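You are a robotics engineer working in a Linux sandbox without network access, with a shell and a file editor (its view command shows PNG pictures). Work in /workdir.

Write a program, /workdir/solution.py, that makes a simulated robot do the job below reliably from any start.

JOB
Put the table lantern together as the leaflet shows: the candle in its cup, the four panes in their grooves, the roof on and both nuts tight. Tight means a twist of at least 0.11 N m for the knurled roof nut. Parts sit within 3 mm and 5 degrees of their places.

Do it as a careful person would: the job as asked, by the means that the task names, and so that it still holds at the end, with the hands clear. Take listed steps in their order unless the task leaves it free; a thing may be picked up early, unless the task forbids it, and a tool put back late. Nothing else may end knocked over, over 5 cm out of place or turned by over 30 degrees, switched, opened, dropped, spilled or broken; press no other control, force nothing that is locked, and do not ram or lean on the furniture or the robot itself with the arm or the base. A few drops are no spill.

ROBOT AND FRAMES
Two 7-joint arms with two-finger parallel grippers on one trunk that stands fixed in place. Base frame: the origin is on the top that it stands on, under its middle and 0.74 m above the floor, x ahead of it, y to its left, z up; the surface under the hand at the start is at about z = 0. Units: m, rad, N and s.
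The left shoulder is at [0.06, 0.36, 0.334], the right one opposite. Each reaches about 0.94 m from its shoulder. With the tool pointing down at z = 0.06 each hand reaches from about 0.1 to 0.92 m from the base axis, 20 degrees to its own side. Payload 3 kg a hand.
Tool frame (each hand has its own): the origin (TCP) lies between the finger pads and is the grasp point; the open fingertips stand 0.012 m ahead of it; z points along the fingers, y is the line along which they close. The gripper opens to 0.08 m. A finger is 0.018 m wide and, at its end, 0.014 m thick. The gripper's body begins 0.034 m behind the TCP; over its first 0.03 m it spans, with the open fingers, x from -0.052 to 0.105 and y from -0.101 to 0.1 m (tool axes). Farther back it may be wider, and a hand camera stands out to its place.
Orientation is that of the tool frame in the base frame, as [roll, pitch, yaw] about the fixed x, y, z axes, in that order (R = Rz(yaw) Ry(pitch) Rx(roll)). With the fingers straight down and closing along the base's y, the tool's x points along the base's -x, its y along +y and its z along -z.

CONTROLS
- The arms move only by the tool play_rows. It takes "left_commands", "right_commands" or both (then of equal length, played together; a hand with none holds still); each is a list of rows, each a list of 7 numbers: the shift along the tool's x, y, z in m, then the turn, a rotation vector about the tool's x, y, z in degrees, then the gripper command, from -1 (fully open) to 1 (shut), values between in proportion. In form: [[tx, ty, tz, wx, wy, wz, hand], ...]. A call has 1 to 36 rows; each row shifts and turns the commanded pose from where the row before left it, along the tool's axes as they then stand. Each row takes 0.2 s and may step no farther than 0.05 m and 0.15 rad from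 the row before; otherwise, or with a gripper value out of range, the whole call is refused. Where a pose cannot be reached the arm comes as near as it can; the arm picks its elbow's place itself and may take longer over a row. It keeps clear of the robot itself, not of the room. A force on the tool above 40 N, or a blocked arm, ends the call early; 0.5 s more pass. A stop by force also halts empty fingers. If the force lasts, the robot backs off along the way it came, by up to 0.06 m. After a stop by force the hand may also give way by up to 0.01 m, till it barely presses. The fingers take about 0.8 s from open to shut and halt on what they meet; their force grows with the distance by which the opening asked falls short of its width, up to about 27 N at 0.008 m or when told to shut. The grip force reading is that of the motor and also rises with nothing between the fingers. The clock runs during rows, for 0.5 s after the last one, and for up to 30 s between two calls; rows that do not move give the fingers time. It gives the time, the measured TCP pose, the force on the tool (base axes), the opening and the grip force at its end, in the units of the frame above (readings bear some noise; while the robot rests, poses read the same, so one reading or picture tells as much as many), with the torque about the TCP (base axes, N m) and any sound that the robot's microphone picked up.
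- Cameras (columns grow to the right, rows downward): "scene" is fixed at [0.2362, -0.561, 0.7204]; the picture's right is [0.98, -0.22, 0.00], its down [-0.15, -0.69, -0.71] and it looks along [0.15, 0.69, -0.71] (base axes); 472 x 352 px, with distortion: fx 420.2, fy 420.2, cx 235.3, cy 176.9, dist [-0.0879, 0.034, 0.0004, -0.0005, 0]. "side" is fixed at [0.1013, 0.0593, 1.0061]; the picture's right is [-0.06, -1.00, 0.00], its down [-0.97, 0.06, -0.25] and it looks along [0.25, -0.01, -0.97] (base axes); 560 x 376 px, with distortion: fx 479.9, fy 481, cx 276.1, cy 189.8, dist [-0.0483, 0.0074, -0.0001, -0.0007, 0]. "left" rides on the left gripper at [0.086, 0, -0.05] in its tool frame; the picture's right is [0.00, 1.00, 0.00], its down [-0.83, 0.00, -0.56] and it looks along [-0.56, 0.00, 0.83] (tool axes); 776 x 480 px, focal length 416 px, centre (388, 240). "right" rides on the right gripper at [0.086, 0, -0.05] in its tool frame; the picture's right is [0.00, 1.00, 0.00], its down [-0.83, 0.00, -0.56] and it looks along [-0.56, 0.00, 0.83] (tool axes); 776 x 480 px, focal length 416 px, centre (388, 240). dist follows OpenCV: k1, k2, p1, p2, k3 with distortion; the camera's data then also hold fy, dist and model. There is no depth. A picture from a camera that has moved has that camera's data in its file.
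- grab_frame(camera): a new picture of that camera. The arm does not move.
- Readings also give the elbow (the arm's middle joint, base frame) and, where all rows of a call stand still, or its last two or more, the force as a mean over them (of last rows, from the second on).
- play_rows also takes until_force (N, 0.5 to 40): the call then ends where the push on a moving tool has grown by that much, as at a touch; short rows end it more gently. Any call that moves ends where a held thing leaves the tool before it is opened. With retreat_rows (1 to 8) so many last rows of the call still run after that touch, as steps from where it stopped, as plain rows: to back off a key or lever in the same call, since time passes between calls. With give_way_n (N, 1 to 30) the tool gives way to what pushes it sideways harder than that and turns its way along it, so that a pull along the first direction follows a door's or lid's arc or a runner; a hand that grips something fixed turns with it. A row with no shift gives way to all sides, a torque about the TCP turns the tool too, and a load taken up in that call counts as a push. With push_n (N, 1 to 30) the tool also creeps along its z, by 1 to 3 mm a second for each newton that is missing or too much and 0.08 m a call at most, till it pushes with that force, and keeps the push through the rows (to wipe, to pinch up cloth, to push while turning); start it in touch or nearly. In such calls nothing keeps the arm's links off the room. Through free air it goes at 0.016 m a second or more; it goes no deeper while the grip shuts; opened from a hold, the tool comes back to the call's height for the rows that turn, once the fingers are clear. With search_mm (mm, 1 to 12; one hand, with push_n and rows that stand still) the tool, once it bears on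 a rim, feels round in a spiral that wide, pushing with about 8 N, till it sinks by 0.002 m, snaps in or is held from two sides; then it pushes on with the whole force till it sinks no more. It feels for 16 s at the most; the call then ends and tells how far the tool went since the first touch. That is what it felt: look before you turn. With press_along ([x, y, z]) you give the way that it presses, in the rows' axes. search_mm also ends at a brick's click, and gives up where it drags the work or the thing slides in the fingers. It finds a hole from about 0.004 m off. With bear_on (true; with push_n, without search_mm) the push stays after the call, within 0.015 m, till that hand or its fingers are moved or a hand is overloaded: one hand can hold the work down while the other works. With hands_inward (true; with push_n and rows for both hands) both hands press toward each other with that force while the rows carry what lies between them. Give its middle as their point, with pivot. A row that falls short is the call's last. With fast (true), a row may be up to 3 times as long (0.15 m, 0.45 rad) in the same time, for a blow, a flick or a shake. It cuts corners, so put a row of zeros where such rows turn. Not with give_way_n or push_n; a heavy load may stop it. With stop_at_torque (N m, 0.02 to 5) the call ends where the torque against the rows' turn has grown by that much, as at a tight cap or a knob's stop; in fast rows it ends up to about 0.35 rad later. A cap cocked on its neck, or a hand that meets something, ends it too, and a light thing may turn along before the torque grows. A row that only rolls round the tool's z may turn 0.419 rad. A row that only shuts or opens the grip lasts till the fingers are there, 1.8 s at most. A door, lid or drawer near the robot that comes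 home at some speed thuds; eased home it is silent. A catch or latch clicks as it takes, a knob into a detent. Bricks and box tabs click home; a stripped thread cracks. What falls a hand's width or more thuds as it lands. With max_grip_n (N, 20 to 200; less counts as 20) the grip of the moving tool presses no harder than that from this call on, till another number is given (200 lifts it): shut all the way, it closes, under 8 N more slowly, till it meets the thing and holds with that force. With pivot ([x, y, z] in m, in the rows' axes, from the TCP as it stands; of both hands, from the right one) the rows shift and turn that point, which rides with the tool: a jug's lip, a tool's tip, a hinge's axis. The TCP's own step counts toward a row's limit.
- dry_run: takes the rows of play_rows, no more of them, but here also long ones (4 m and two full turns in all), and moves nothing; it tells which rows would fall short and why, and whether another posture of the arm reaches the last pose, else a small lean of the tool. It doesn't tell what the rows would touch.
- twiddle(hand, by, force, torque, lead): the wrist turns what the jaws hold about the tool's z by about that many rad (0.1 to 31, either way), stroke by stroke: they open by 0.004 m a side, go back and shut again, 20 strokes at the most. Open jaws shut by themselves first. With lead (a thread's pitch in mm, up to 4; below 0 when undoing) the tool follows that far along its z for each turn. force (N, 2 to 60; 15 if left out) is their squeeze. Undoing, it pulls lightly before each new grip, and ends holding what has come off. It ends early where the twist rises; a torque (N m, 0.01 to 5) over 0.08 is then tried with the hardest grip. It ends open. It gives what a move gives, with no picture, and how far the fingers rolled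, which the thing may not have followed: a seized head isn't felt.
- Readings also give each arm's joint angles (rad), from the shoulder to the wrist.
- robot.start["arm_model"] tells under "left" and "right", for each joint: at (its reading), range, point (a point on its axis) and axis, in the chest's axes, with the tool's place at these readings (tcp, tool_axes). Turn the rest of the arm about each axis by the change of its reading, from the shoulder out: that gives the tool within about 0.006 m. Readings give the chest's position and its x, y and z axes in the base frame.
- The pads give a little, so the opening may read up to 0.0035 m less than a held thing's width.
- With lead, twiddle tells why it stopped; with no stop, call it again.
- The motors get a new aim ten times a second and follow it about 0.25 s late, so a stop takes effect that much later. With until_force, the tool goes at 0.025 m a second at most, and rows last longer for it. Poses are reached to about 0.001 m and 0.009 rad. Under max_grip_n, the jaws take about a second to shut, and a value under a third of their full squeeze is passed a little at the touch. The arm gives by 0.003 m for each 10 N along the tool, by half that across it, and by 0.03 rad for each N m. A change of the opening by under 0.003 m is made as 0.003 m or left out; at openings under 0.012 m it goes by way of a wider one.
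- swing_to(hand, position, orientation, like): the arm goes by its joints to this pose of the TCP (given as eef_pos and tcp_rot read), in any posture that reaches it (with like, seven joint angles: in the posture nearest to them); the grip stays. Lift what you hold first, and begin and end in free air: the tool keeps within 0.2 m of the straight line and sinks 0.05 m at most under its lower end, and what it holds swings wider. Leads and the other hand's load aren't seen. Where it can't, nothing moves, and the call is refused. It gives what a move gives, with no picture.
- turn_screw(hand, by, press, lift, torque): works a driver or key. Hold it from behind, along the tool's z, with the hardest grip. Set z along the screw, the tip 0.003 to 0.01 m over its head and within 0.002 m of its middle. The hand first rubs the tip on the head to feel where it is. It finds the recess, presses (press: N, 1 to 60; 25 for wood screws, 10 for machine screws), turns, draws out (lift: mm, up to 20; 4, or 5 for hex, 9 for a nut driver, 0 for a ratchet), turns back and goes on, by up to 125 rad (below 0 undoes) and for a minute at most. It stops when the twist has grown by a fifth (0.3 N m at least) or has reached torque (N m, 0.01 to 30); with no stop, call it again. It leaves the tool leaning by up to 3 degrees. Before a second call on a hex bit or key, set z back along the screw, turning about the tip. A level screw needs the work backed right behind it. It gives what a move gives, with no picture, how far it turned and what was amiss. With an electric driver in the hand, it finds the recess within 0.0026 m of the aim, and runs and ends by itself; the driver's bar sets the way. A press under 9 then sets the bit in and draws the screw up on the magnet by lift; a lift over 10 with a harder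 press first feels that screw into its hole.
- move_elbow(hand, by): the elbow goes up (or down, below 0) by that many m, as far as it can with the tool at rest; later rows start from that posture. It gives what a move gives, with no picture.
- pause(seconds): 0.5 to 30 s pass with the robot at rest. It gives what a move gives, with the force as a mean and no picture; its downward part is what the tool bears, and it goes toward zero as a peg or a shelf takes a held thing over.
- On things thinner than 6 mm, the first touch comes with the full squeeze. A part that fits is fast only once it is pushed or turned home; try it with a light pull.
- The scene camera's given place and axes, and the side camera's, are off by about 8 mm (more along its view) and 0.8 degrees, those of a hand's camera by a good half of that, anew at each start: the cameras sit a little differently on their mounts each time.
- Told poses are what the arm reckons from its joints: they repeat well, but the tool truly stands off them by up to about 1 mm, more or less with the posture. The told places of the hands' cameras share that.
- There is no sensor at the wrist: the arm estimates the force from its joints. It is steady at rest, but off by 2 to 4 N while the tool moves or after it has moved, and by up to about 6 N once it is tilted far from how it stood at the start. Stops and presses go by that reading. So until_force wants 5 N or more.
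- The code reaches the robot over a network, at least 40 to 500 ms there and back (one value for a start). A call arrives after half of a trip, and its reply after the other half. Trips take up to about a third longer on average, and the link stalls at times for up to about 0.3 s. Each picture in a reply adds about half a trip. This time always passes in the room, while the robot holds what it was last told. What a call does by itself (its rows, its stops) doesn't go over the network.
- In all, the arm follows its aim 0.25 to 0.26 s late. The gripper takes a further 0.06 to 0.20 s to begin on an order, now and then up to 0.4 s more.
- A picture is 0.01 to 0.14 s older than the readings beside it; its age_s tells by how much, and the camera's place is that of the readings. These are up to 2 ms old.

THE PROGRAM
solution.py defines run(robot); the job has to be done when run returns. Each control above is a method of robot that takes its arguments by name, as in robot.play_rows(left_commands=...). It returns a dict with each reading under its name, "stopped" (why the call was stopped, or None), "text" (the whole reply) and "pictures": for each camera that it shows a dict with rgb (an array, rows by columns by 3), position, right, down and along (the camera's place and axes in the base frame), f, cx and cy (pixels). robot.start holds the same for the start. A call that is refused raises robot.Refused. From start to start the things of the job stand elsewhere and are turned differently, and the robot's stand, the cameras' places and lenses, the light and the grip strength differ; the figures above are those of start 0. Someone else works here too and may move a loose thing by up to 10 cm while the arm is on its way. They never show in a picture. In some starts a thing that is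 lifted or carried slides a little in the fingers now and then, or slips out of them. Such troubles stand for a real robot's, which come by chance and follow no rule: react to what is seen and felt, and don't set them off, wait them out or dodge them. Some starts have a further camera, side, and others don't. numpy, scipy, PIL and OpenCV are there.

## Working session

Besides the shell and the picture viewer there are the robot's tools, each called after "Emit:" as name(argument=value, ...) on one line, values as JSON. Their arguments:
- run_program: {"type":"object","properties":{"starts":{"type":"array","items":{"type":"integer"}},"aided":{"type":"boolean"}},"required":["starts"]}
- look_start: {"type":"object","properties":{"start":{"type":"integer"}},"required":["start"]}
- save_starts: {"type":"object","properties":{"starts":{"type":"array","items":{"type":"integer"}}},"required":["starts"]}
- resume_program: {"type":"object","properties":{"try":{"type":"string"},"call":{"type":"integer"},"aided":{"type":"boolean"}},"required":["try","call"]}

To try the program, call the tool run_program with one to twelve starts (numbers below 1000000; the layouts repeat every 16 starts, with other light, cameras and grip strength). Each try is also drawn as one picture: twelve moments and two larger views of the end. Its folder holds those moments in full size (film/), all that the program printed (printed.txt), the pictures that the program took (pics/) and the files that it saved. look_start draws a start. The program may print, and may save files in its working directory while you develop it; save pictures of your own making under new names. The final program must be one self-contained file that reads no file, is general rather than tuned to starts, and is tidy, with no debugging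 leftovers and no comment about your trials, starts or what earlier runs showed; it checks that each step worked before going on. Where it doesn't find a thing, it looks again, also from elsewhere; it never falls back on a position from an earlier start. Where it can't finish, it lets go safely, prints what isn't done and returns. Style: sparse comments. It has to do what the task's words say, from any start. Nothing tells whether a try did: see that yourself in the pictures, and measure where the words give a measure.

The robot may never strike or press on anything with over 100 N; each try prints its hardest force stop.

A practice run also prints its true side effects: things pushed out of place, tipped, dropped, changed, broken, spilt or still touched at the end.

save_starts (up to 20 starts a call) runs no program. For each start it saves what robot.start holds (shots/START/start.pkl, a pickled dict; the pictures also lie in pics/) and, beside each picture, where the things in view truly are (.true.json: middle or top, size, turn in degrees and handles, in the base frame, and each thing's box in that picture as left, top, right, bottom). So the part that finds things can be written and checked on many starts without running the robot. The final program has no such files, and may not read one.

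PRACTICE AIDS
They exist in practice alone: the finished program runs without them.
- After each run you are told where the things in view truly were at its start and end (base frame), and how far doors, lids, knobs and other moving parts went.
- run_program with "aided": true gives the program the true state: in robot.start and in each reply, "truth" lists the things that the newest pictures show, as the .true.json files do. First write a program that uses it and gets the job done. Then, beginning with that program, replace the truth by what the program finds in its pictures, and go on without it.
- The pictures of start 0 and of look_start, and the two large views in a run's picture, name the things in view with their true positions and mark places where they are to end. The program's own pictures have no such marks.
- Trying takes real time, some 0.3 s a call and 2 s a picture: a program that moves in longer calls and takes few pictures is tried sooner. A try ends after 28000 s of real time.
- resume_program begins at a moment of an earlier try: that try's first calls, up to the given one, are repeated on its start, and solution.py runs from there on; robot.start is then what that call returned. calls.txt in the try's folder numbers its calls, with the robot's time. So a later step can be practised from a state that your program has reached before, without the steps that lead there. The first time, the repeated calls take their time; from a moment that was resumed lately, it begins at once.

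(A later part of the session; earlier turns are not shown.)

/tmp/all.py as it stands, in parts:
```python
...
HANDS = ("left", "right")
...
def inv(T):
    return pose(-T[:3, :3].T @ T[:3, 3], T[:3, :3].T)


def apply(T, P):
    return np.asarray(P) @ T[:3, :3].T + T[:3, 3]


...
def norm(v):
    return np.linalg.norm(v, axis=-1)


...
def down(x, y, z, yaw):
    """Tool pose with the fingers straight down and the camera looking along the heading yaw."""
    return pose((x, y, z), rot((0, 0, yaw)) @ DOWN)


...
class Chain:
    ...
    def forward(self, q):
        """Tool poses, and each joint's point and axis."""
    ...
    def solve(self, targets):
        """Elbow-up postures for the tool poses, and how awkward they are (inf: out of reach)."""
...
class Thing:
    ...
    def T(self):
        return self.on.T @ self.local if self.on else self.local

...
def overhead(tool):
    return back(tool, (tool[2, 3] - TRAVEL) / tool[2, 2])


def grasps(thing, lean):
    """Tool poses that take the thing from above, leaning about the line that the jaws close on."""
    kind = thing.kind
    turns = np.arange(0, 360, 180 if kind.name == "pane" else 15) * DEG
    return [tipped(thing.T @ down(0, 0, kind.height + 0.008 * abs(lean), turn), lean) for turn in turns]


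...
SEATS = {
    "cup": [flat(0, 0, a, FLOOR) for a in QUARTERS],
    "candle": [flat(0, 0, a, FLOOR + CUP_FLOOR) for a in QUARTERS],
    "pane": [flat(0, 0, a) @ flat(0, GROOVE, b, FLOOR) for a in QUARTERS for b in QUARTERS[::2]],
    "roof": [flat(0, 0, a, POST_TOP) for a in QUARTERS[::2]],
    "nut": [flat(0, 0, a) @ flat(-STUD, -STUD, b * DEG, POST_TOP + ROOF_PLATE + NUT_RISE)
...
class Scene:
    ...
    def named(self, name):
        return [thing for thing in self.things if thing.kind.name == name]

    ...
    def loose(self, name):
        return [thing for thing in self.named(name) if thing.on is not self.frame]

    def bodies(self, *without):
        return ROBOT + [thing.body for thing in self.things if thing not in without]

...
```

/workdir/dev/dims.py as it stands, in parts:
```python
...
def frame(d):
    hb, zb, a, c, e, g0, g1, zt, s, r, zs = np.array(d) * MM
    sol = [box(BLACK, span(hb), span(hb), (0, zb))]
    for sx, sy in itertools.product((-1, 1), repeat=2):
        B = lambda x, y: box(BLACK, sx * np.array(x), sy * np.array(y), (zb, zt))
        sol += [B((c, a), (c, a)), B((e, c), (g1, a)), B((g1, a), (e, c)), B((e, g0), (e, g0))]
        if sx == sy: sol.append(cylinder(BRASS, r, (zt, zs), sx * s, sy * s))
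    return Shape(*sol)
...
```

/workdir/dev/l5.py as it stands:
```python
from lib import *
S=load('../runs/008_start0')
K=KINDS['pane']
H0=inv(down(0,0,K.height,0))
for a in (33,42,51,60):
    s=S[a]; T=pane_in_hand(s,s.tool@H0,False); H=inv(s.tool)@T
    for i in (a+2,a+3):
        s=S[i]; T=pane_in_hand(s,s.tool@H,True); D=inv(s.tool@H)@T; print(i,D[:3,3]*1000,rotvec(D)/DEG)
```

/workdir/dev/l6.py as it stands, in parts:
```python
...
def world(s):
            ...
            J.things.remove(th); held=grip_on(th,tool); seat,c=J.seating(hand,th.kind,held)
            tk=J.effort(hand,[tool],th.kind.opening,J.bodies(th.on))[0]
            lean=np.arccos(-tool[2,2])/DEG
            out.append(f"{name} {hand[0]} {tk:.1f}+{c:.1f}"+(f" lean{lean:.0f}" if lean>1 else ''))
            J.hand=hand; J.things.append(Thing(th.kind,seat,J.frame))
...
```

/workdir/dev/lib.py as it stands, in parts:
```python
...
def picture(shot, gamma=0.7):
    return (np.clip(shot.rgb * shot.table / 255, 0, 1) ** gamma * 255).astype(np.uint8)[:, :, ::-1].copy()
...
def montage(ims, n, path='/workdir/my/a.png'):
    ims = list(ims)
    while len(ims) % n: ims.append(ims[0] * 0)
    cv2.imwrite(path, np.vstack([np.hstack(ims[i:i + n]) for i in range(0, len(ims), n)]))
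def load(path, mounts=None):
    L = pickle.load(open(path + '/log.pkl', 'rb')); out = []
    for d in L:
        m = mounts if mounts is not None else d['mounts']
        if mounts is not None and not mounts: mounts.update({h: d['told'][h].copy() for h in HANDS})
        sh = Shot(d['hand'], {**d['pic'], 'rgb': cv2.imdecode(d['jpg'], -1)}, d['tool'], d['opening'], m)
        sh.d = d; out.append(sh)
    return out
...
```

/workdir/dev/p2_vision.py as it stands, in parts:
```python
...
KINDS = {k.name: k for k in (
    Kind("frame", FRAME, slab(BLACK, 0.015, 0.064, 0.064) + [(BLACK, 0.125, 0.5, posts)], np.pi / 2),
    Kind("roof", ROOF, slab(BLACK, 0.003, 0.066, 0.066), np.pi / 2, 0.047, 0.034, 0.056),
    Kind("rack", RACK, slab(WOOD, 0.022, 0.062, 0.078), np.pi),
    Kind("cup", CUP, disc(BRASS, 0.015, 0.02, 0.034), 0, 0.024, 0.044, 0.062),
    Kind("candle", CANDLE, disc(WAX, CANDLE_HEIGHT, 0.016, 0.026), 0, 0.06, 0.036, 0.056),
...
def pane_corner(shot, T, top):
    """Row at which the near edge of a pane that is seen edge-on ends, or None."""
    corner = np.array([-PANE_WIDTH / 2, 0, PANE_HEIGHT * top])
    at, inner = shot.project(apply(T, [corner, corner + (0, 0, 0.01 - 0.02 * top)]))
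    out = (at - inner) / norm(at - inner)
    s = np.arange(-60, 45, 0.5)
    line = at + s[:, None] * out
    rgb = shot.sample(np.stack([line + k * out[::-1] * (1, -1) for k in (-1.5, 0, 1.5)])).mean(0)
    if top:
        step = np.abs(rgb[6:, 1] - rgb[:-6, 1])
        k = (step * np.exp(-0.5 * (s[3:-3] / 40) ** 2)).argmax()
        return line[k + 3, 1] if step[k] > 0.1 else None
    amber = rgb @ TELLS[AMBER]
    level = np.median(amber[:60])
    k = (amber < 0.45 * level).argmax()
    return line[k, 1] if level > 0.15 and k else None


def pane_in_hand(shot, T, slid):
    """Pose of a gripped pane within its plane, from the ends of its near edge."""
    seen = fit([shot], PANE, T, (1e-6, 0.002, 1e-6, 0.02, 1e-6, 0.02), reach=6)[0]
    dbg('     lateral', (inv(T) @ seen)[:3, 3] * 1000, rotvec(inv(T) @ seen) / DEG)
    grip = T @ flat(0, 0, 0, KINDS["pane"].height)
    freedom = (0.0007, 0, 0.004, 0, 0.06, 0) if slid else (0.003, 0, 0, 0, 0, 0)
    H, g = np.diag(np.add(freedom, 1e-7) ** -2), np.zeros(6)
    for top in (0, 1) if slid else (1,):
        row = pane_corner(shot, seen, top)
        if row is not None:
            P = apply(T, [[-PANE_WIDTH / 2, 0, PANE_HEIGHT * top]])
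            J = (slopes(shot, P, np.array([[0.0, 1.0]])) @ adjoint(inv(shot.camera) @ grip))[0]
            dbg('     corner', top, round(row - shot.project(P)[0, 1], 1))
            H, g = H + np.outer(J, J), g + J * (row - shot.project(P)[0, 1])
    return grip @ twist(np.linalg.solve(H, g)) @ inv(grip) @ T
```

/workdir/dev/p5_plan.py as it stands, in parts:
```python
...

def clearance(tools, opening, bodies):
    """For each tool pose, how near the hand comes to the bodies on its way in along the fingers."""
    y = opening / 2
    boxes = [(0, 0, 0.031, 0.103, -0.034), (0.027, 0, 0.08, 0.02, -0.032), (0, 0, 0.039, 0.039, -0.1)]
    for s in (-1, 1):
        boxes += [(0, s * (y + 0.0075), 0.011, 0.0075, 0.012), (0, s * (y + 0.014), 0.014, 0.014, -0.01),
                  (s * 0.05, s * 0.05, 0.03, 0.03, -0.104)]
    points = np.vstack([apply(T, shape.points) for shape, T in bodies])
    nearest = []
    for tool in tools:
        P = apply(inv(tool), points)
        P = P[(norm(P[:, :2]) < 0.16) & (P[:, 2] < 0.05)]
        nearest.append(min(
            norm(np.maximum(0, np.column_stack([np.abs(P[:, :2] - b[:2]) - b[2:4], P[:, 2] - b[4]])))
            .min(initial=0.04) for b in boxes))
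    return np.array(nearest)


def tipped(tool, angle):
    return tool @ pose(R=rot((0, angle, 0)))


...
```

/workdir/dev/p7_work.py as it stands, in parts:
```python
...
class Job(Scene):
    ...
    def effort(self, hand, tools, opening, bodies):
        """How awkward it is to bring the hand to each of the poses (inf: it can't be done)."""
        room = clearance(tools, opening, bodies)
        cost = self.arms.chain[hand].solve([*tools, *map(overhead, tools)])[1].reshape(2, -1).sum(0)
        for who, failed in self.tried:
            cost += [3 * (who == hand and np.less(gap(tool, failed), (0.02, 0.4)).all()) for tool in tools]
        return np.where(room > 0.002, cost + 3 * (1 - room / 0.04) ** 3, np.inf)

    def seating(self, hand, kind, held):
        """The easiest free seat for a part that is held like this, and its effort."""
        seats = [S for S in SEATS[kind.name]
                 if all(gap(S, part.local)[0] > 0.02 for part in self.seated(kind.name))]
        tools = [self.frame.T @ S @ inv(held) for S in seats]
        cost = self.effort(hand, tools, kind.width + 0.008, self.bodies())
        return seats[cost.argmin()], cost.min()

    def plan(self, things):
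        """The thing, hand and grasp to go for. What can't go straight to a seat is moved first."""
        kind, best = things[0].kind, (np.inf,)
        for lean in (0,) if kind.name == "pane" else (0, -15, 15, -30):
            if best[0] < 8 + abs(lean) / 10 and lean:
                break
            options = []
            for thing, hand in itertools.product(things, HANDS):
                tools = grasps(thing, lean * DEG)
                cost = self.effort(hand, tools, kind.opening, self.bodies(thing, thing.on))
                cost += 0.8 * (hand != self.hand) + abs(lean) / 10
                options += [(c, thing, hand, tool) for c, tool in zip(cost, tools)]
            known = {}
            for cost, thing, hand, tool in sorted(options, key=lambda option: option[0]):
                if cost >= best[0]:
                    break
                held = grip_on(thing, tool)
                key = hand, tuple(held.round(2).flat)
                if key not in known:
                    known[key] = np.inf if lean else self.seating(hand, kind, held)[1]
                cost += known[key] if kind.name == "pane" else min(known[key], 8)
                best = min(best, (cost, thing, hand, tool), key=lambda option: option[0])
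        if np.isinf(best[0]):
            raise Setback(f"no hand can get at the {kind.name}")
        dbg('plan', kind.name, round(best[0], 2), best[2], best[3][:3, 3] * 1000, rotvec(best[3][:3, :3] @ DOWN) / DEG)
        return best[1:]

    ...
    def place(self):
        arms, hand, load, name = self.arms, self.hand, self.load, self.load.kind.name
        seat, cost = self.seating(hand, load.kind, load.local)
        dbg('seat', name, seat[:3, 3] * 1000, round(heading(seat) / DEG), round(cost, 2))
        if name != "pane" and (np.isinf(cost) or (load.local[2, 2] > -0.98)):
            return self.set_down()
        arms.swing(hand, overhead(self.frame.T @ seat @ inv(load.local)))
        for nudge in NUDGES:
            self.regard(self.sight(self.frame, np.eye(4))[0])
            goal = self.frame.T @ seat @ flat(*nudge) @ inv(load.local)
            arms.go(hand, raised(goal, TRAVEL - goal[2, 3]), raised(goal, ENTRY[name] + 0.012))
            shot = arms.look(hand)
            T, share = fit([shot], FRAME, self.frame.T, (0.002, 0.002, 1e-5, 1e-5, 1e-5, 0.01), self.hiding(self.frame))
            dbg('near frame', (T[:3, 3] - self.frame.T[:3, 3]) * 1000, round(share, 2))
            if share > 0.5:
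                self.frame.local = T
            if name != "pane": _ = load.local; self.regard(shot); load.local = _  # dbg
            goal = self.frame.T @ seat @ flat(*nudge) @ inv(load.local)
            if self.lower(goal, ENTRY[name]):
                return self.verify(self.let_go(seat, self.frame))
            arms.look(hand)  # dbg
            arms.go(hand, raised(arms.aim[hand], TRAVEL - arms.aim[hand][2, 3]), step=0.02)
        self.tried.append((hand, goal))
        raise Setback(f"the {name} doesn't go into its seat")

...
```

View /workdir/my/a.png

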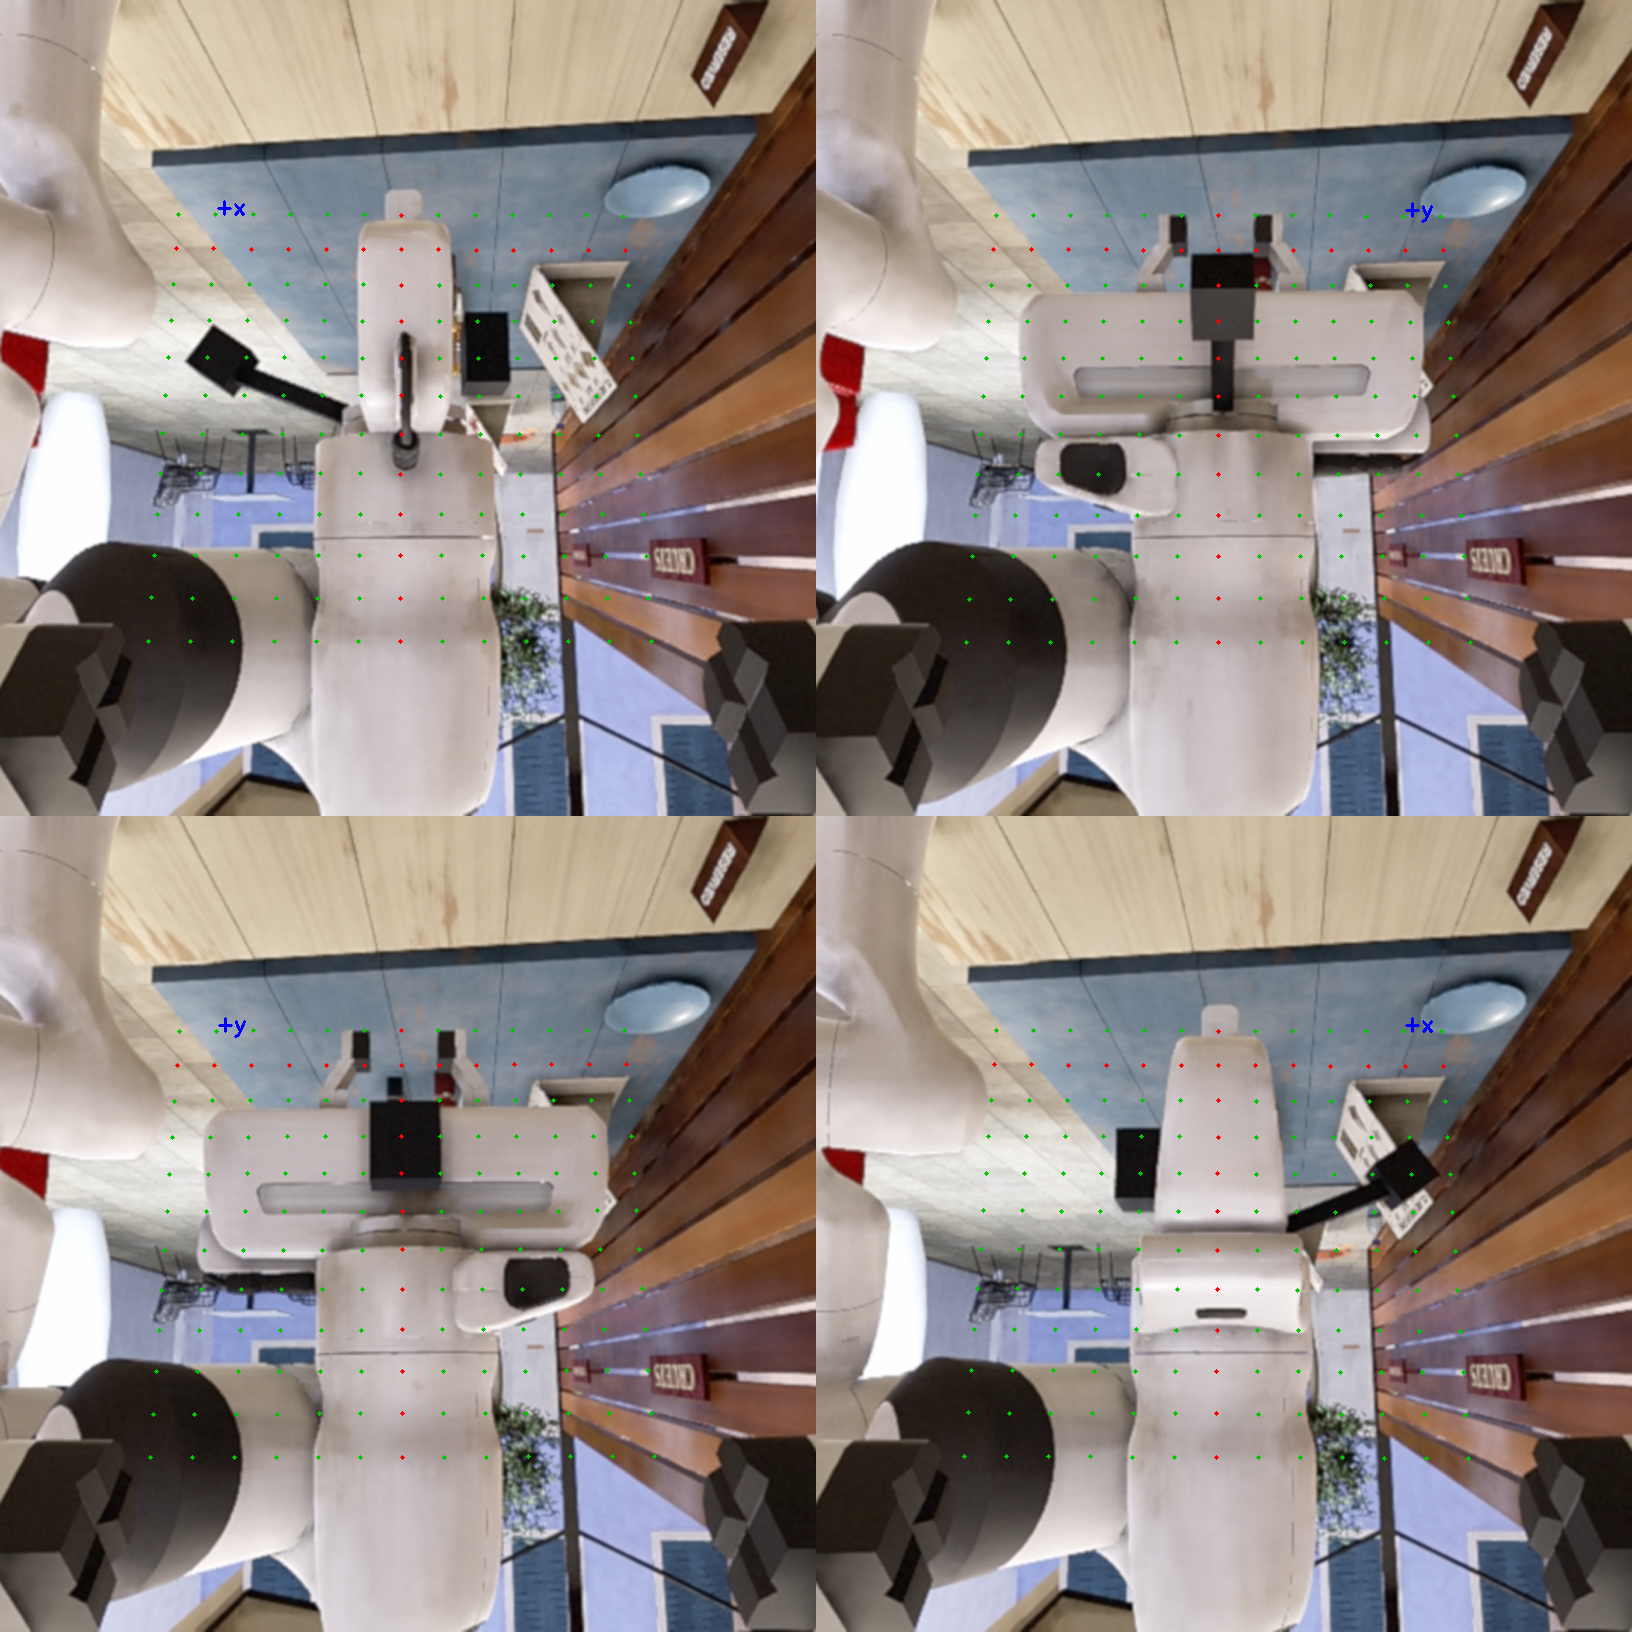

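```bash
cd /workdir/dev && python3 - <<'EOF'
s=open('p5_plan.py').read()
a=s.index('def clearance'); b=s.index('def tipped')
s=s[:a]+'''def clearance(tool, wrist, opening, points):
    """How near the hand and the wrist come to the points on their way in along the fingers."""
    y = opening / 2
    # Columns in the tool frame: middle, half widths, front end.
    columns = [(0, 0, 0.031, 0.103, -0.034), (0.027, 0, 0.081, 0.017, -0.038),
               (0, 0, 0.046, 0.028, -0.102), (0, 0, 0.037, 0.095, -0.102)]
    for s in (-1, 1):
        columns += [(0, s * (y + 0.0075), 0.011, 0.0075, 0.012), (0, s * (y + 0.014), 0.014, 0.014, -0.012)]
    P = apply(inv(tool), points)
    P = P[(norm(P[:, :2]) < 0.22) & (P[:, 2] < 0.05)]
    outside = [np.column_stack([np.abs(P[:, :2] - c[:2]) - c[2:4], P[:, 2] - c[4]]) for c in columns]
    Q = P - apply(inv(tool), wrist)
    outside.append(np.column_stack([norm(Q[:, :2]) - 0.085, Q[:, 2] - 0.06]))
    return min(norm(np.maximum(0, d)).min(initial=0.04) for d in outside)


'''+s[b:]
open('p5_plan.py','w').write(s)
s=open('p7_work.py').read()
s=s.replace('''        room = clearance(tools, opening, bodies)
        cost = self.arms.chain[hand].solve([*tools, *map(overhead, tools)])[1].reshape(2, -1).sum(0)
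''','''        chain = self.arms.chain[hand]
        q, cost = chain.solve([*tools, *map(overhead, tools)])
        cost = cost.reshape(2, -1).sum(0)
        points = np.vstack([apply(T, shape.points) for shape, T in bodies])
        room = np.array([clearance(tool, wrist, opening, points)
                         for tool, wrist in zip(tools, chain.forward(q)[1][:, 5])])
''')
s=s.replace('''        for lean in (0,) if kind.name == "pane" else (0, -15, 15, -30):
            if best[0] < 8 + abs(lean) / 10 and lean:
                break
''','''        for lean in (0,) if kind.name == "pane" else (0, -18, 18, 32):
''')
s=s.replace('''self.bodies(thing, thing.on))
                cost += 0.8 * (hand != self.hand) + abs(lean) / 10''','''self.bodies(thing, *racked))
                cost += 0.8 * (hand != self.hand) + abs(lean) / 15''')
s=s.replace('''        kind, best = things[0].kind, (np.inf,)
''','''        kind, best = things[0].kind, (np.inf,)
        racked = [*things, *self.named("rack")] if kind.name == "pane" else []
''')
s=s.replace("known[key] = np.inf if lean else self.seating(hand, kind, held)[1]","known[key] = self.seating(hand, kind, held)[1]")
s=s.replace("min(known[key], 8)","min(known[key], 5)")
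s=s.replace('''if name != "pane" and (np.isinf(cost) or (load.local[2, 2] > -0.98)):''','''if name != "pane" and np.isinf(cost):''')
open('p7_work.py','w').write(s)
EOF
sed -i 's/np.arccos(-tool\[2,2\])\/DEG/np.arcsin(tool[2,0])\/DEG/; s/if lean>1/if abs(lean)>1/; s/J.bodies(th.on))\[0\]/J.bodies(th.on,*(J.loose("pane") if name=="pane" else [])))[0]/; s/{name} {hand\[0\]}/{name[:3]} {hand[0]}/' l6.py; python3 l6.py; python3 - <<'EOF'
import sys; sys.path.insert(0,'/workdir/dev')
from l6 import *
J=world(0); c=J.arms.chain['right']; T=down(0.4,-0.1,0.1,0); q,_=c.solve(T); print(c.forward(q)[1][0]*1000)
S=load('../runs/008_start0')
ims=[cv2.resize(picture(S[i])[10:130,330:450],None,fx=3,fy=3,interpolation=cv2.INTER_CUBIC) for i in (34,35,36,44,53,54,62,63)]
montage(ims,4)
EOF
```

```text
0 cup r 0.4+2.0 | can l 0.1+0.8 | pan l 0.0+1.1 | pan r 0.1+1.1 | pan r 0.3+1.1 | pan r 0.9+1.1 | roo r 0.5+0.0 | nut r 0.5+1.4 | nut l 1.5+2.0 lean-18 8s
1 cup r 0.0+1.8 | can l 0.2+0.8 | pan l 0.7+1.1 | pan l 0.9+1.1 | pane FAIL | pane FAIL | roo r 0.0+0.6 | nut r 0.0+1.7 | nut FAIL 7s
2 cup r 0.7+inf lean18 | can r 0.0+1.1 | pan l 0.2+1.1 | pan l 0.6+1.1 | pane FAIL | pane FAIL | roo l 0.2+0.0 | nut l 0.2+1.4 | nut l 2.2+1.8 lean-18 6s
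3 cup l 1.6+1.3 | can l 0.3+0.8 | pan r 0.3+1.6 | pan r 0.8+1.6 | pan l 1.8+1.1 | pan l 1.9+1.1 | roo l 0.0+0.0 | nut l 0.2+1.4 | nut l 0.7+1.4 5s
4 cup l 0.7+1.3 | can l 0.0+0.8 | pan r 0.0+1.5 | pan r 0.2+1.6 | pan r 0.7+5.2 | pane FAIL | roo l 0.0+0.0 | nut l 0.0+1.4 | nut l 0.7+1.4 lean-18 9s
5 cup r 0.0+1.3 | can r 0.0+0.8 | roo r 0.0+0.0 | nut r 0.0+1.4 | nut r 0.0+1.4 6s
6 cup l 0.1+1.3 | can r 0.0+1.4 | pan r 0.0+1.2 | pan r 0.0+1.4 | pan r 0.1+4.8 | pane FAIL | roo r 0.0+0.6 | nut r 0.0+1.7 | nut r 0.0+2.3 5s
7 cup l 2.2+1.3 | can r 0.5+inf | pan r 0.0+1.1 | pan r 0.3+1.1 | pan l 0.1+1.1 | pan l 1.0+1.1 | roo l 0.9+0.0 | nut r 0.0+1.6 | nut r 2.3+1.5 lean-18 8s
8 cup r 0.4+1.4 | can r 0.0+1.0 | pan l 0.2+1.1 | pan l 0.4+1.1 | pan l 2.5+1.1 | pane FAIL | roo r 0.0+0.1 | nut r 0.0+1.5 | nut r 0.1+1.6 5s
9 cup r 0.4+1.3 | can r 0.2+0.8 | roo r 0.1+0.0 | nut r 0.2+1.4 | nut r 0.5+1.4 4s
10 cup l 2.0+1.3 | can l 1.7+inf lean-18 | pan l 0.1+1.1 | pan l 0.2+1.1 | pan l 0.6+1.1 | pan l 1.3+1.1 | roo l 1.1+0.0 | nut l 1.3+1.5 lean-18 | nut FAIL 7s
11 cup r 0.4+1.7 | can r 0.1+1.3 | pan r 0.2+1.1 | pan r 0.5+1.4 | pan r 1.0+1.6 | pane FAIL | roo r 0.0+0.5 | nut r 0.3+1.5 | nut FAIL 6s
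12 cup r 1.1+1.3 | can r 0.0+0.9 | pan l 0.0+1.1 | pan l 0.0+1.1 | pan l 0.5+1.1 | pane FAIL | roo l 0.4+0.0 | nut r 0.0+1.4 | nut r 1.1+1.5 lean-18 8s
13 cup r 1.1+1.3 | can r 0.0+0.8 | pan l 0.0+1.1 | pan l 0.0+1.1 | pan l 0.5+1.1 | pan l 1.0+1.1 | roo l 0.2+0.0 | nut r 0.0+1.4 | nut r 2.1+1.5 lean-18 6s
14 cup r 1.4+1.3 | can r 0.0+0.8 | pan r 0.0+1.1 | pan r 0.2+1.1 | pan r 0.6+1.1 | pan l 0.0+1.1 | roo l 0.4+0.0 lean-18 | nut l 1.1+1.4 | nut r 1.1+1.4 8s
15 cup l 1.2+1.3 | can l 0.6+0.8 | pan l 0.0+1.1 | pan l 0.0+1.1 | pan l 0.0+1.1 | pan l 0.0+1.1 | roo r 0.0+0.0 | nut r 0.1+1.4 | nut r 0.1+1.4 6s
[[  60.   -359.9   334.1 ]
 [  60.   -359.9   334.1 ]
 [  94.51 -333.57  647.15]
 [ 159.37 -283.93  635.86]
 [ 330.11 -153.42  307.05]
 [ 330.11 -153.42  307.05]
 [ 399.94  -99.94  200.  ]]
```

View /workdir/my/a.png

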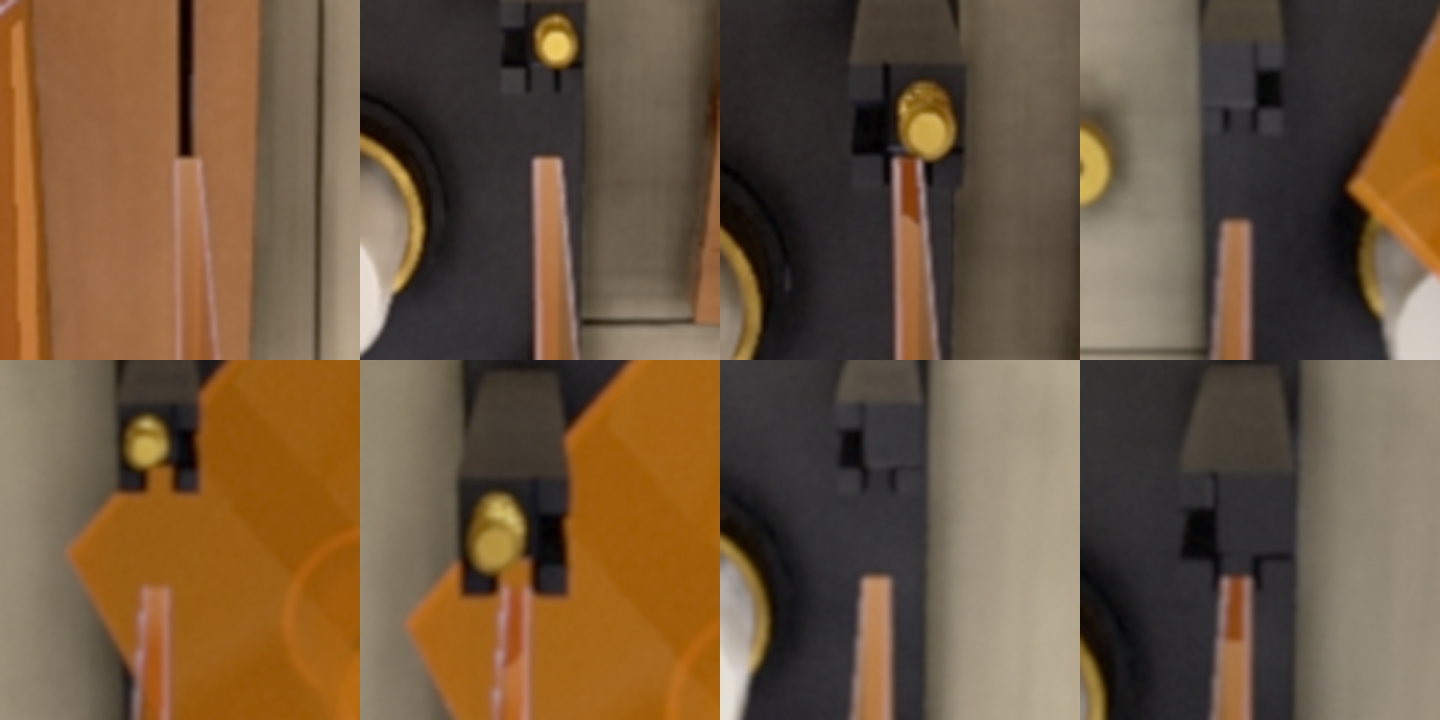

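```bash
cd /workdir/dev && python3 - <<'EOF'
s=open('p2_vision.py').read()
a=s.index("    if top:\n        step = np.abs(rgb"); b=s.index("def pane_in_hand")
s=s[:a]+'''    step = norm(rgb[6:] - rgb[:-6])
    peak = (step == ndimage.maximum_filter1d(step, 9)) & (step > 0.15)
    k = (np.minimum(step, 0.35) * peak * np.exp(-0.5 * (s[3:-3] / 30) ** 2)).argmax()
    return line[k + 3, 1] if peak[k] else None


'''+s[b:]
open('p2_vision.py','w').write(s)
EOF
python3 l5.py | grep -v lateral | tr '\n' ' ' | sed 's/  */ /g'; echo; cat > l8.py <<'EOF'
from l6 import *
for s in (1,4,6,8,11,12):
    J=world(s); K=KINDS['pane']; H=down(0,0,K.height,0)
    for hand in HANDS:
        c=J.arms.chain[hand]
        tools=[J.frame.T@S@H for S in SEATS['pane']]
        q,cost=c.solve(tools); q2,cost2=c.solve([overhead(t) for t in tools])
        g=[t for p in J.loose('pane') for t in grasps(p,0)]
        print(s,hand[0],'seat r',np.array([norm(t[:2,3]-c.shoulder[:2]) for t in tools[::2]]),cost.round(1),cost2.round(1),'rack r',np.array([norm(t[:2,3]-c.shoulder[:2]) for t in g[::2]]),c.solve(g)[1].round(1)[::2],c.solve([overhead(t) for t in g])[1].round(1)[::2])
EOF
python3 l8.py | sed 's/  */ /g'
```

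```text
 corner 1 -10.5 corner 0 -1.5 corner 1 -0.5 35 [-0.47 0. -0.33] [ 0. 0.24 -0. ] corner 0 -4.5 corner 1 -0.5 36 [-1.45 0. -0.83] [ 0. 0.75 -0. ] corner 1 -1.5 corner 0 -1.0 corner 1 1.0 44 [-0.38 -0. -0.04] [-0. 0.2 -0. ] corner 0 -1.0 corner 1 1.0 45 [-0.38 -0. -0.04] [-0. 0.2 -0. ] corner 1 1.5 corner 0 -0.5 corner 1 0.0 53 [-0.17 0. -0.09] [-0. 0.09 0. ] corner 0 -10.0 corner 1 0.0 54 [-3.4 -0. -1.7] [-0. 1.77 0. ] corner 1 -1.5 corner 0 -2.5 corner 1 0.0 62 [-0.85 -0. -0.43] [-0. 0.44 0. ] corner 0 -2.5 corner 1 0.0 63 [-0.85 -0. -0.43] [-0. 0.44 0. ] 
1 l seat r [0.61 0.54 0.57 0.64] [0. inf 0. 0. 0.4 0. 0. 0. ] [0. inf 0. 0. 0.4 0. 0. 0. ] rack r [0.72 0.74 0.76 0.79] [0. 0.1 0.2 0.5] [0.1 0.3 0.5 inf]
1 r seat r [0.38 0.37 0.3 0.31] [inf 0.2 0.3 0.3 3.4 3.4 inf inf] [inf 0. 0. 0. 0.3 inf 0.2 0.2] rack r [0.19 0.22 0.26 0.3 ] [inf inf inf inf] [1.4 1.3 0.5 0.2]
4 l seat r [0.64 0.56 0.58 0.65] [ 0. inf 0. 0. inf 0. 0. 0.] [ 0. inf 0. 0. inf 0. 0. 0.] rack r [0.79 0.8 0.82 0.84] [0.4 0.7 inf inf] [inf inf inf inf]
4 r seat r [0.36 0.35 0.28 0.29] [inf 0.4 0.5 0.5 inf inf 3.8 3.8] [inf 0. 0. 0. 0.4 inf 0.3 0.3] rack r [0.3 0.34 0.38 0.42] [inf 0.6 0.2 0. ] [0.2 0. 0. 0. ]
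6 l seat r [0.61 0.55 0.58 0.64] [0. 0.9 0. 0. 0.2 0. 0. 0. ] [0. 0.9 0. 0. 0.2 0. 0. 0. ] rack r [0.81 0.81 0.81 0.81] [inf inf 0.9 inf] [inf inf inf inf]
6 r seat r [0.39 0.37 0.29 0.32] [0.8 0.2 0.3 0.3 3.5 3.5 inf inf] [0.8 0. 0. 0. 0.3 inf 0.1 0.1] rack r [0.36 0.39 0.43 0.46] [0.4 0.1 0. 0. ] [0. 0. 0. 0.]
8 l seat r [0.56 0.49 0.51 0.58] [0. inf 0. 0. 0.5 0. 0. 0. ] [0. inf 0. 0. 0.5 0. 0. 0. ] rack r [0.68 0.7 0.72 0.75] [0. 0. 0. 0.1] [0. 0. 0.2 0.3]
8 r seat r [0.42 0.41 0.34 0.35] [inf 0. 0. 0. 0.6 inf 0.5 0.5] [inf 0. 0. 0. 0. inf 0. 0.] rack r [0.16 0.19 0.23 0.26] [inf inf inf inf] [inf 1.4 1.2 0.5]
11 l seat r [0.51 0.47 0.54 0.57] [0. 0. 0.2 0. 0. 0. 0. 0.1] [0. 0. 0.2 0. 0. 0. 0. 0.1] rack r [0.79 0.77 0.75 0.73] [0.5 0.3 0.1 0. ] [inf 0.6 0.4 0.2]
11 r seat r [0.4 0.36 0.3 0.35] [0.1 0.1 0.4 0.4 3.3 3.3 0.5 0.5] [0. 0. 0. 0. 0.3 0.3 0. 0. ] rack r [0.3 0.32 0.35 0.38] [inf 0.9 0.5 0.2] [0.2 0.1 0. 0. ]
12 l seat r [0.51 0.44 0.46 0.53] [0. inf 0. 0. 0.8 0. 0. 0. ] [0. inf 0. 0. 0.8 0. 0. 0. ] rack r [0.65 0.66 0.67 0.68] [0. 0. 0. 0.] [0. 0. 0. 0.]
12 r seat r [0.43 0.44 0.37 0.36] [inf 0. 0. 0. 0.3 inf 0.4 0.4] [inf 0. 0. 0. 0. inf 0. 0.] rack r [0.17 0.21 0.25 0.28] [inf inf inf 4.] [inf 1.3 0.7 0.3]
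```

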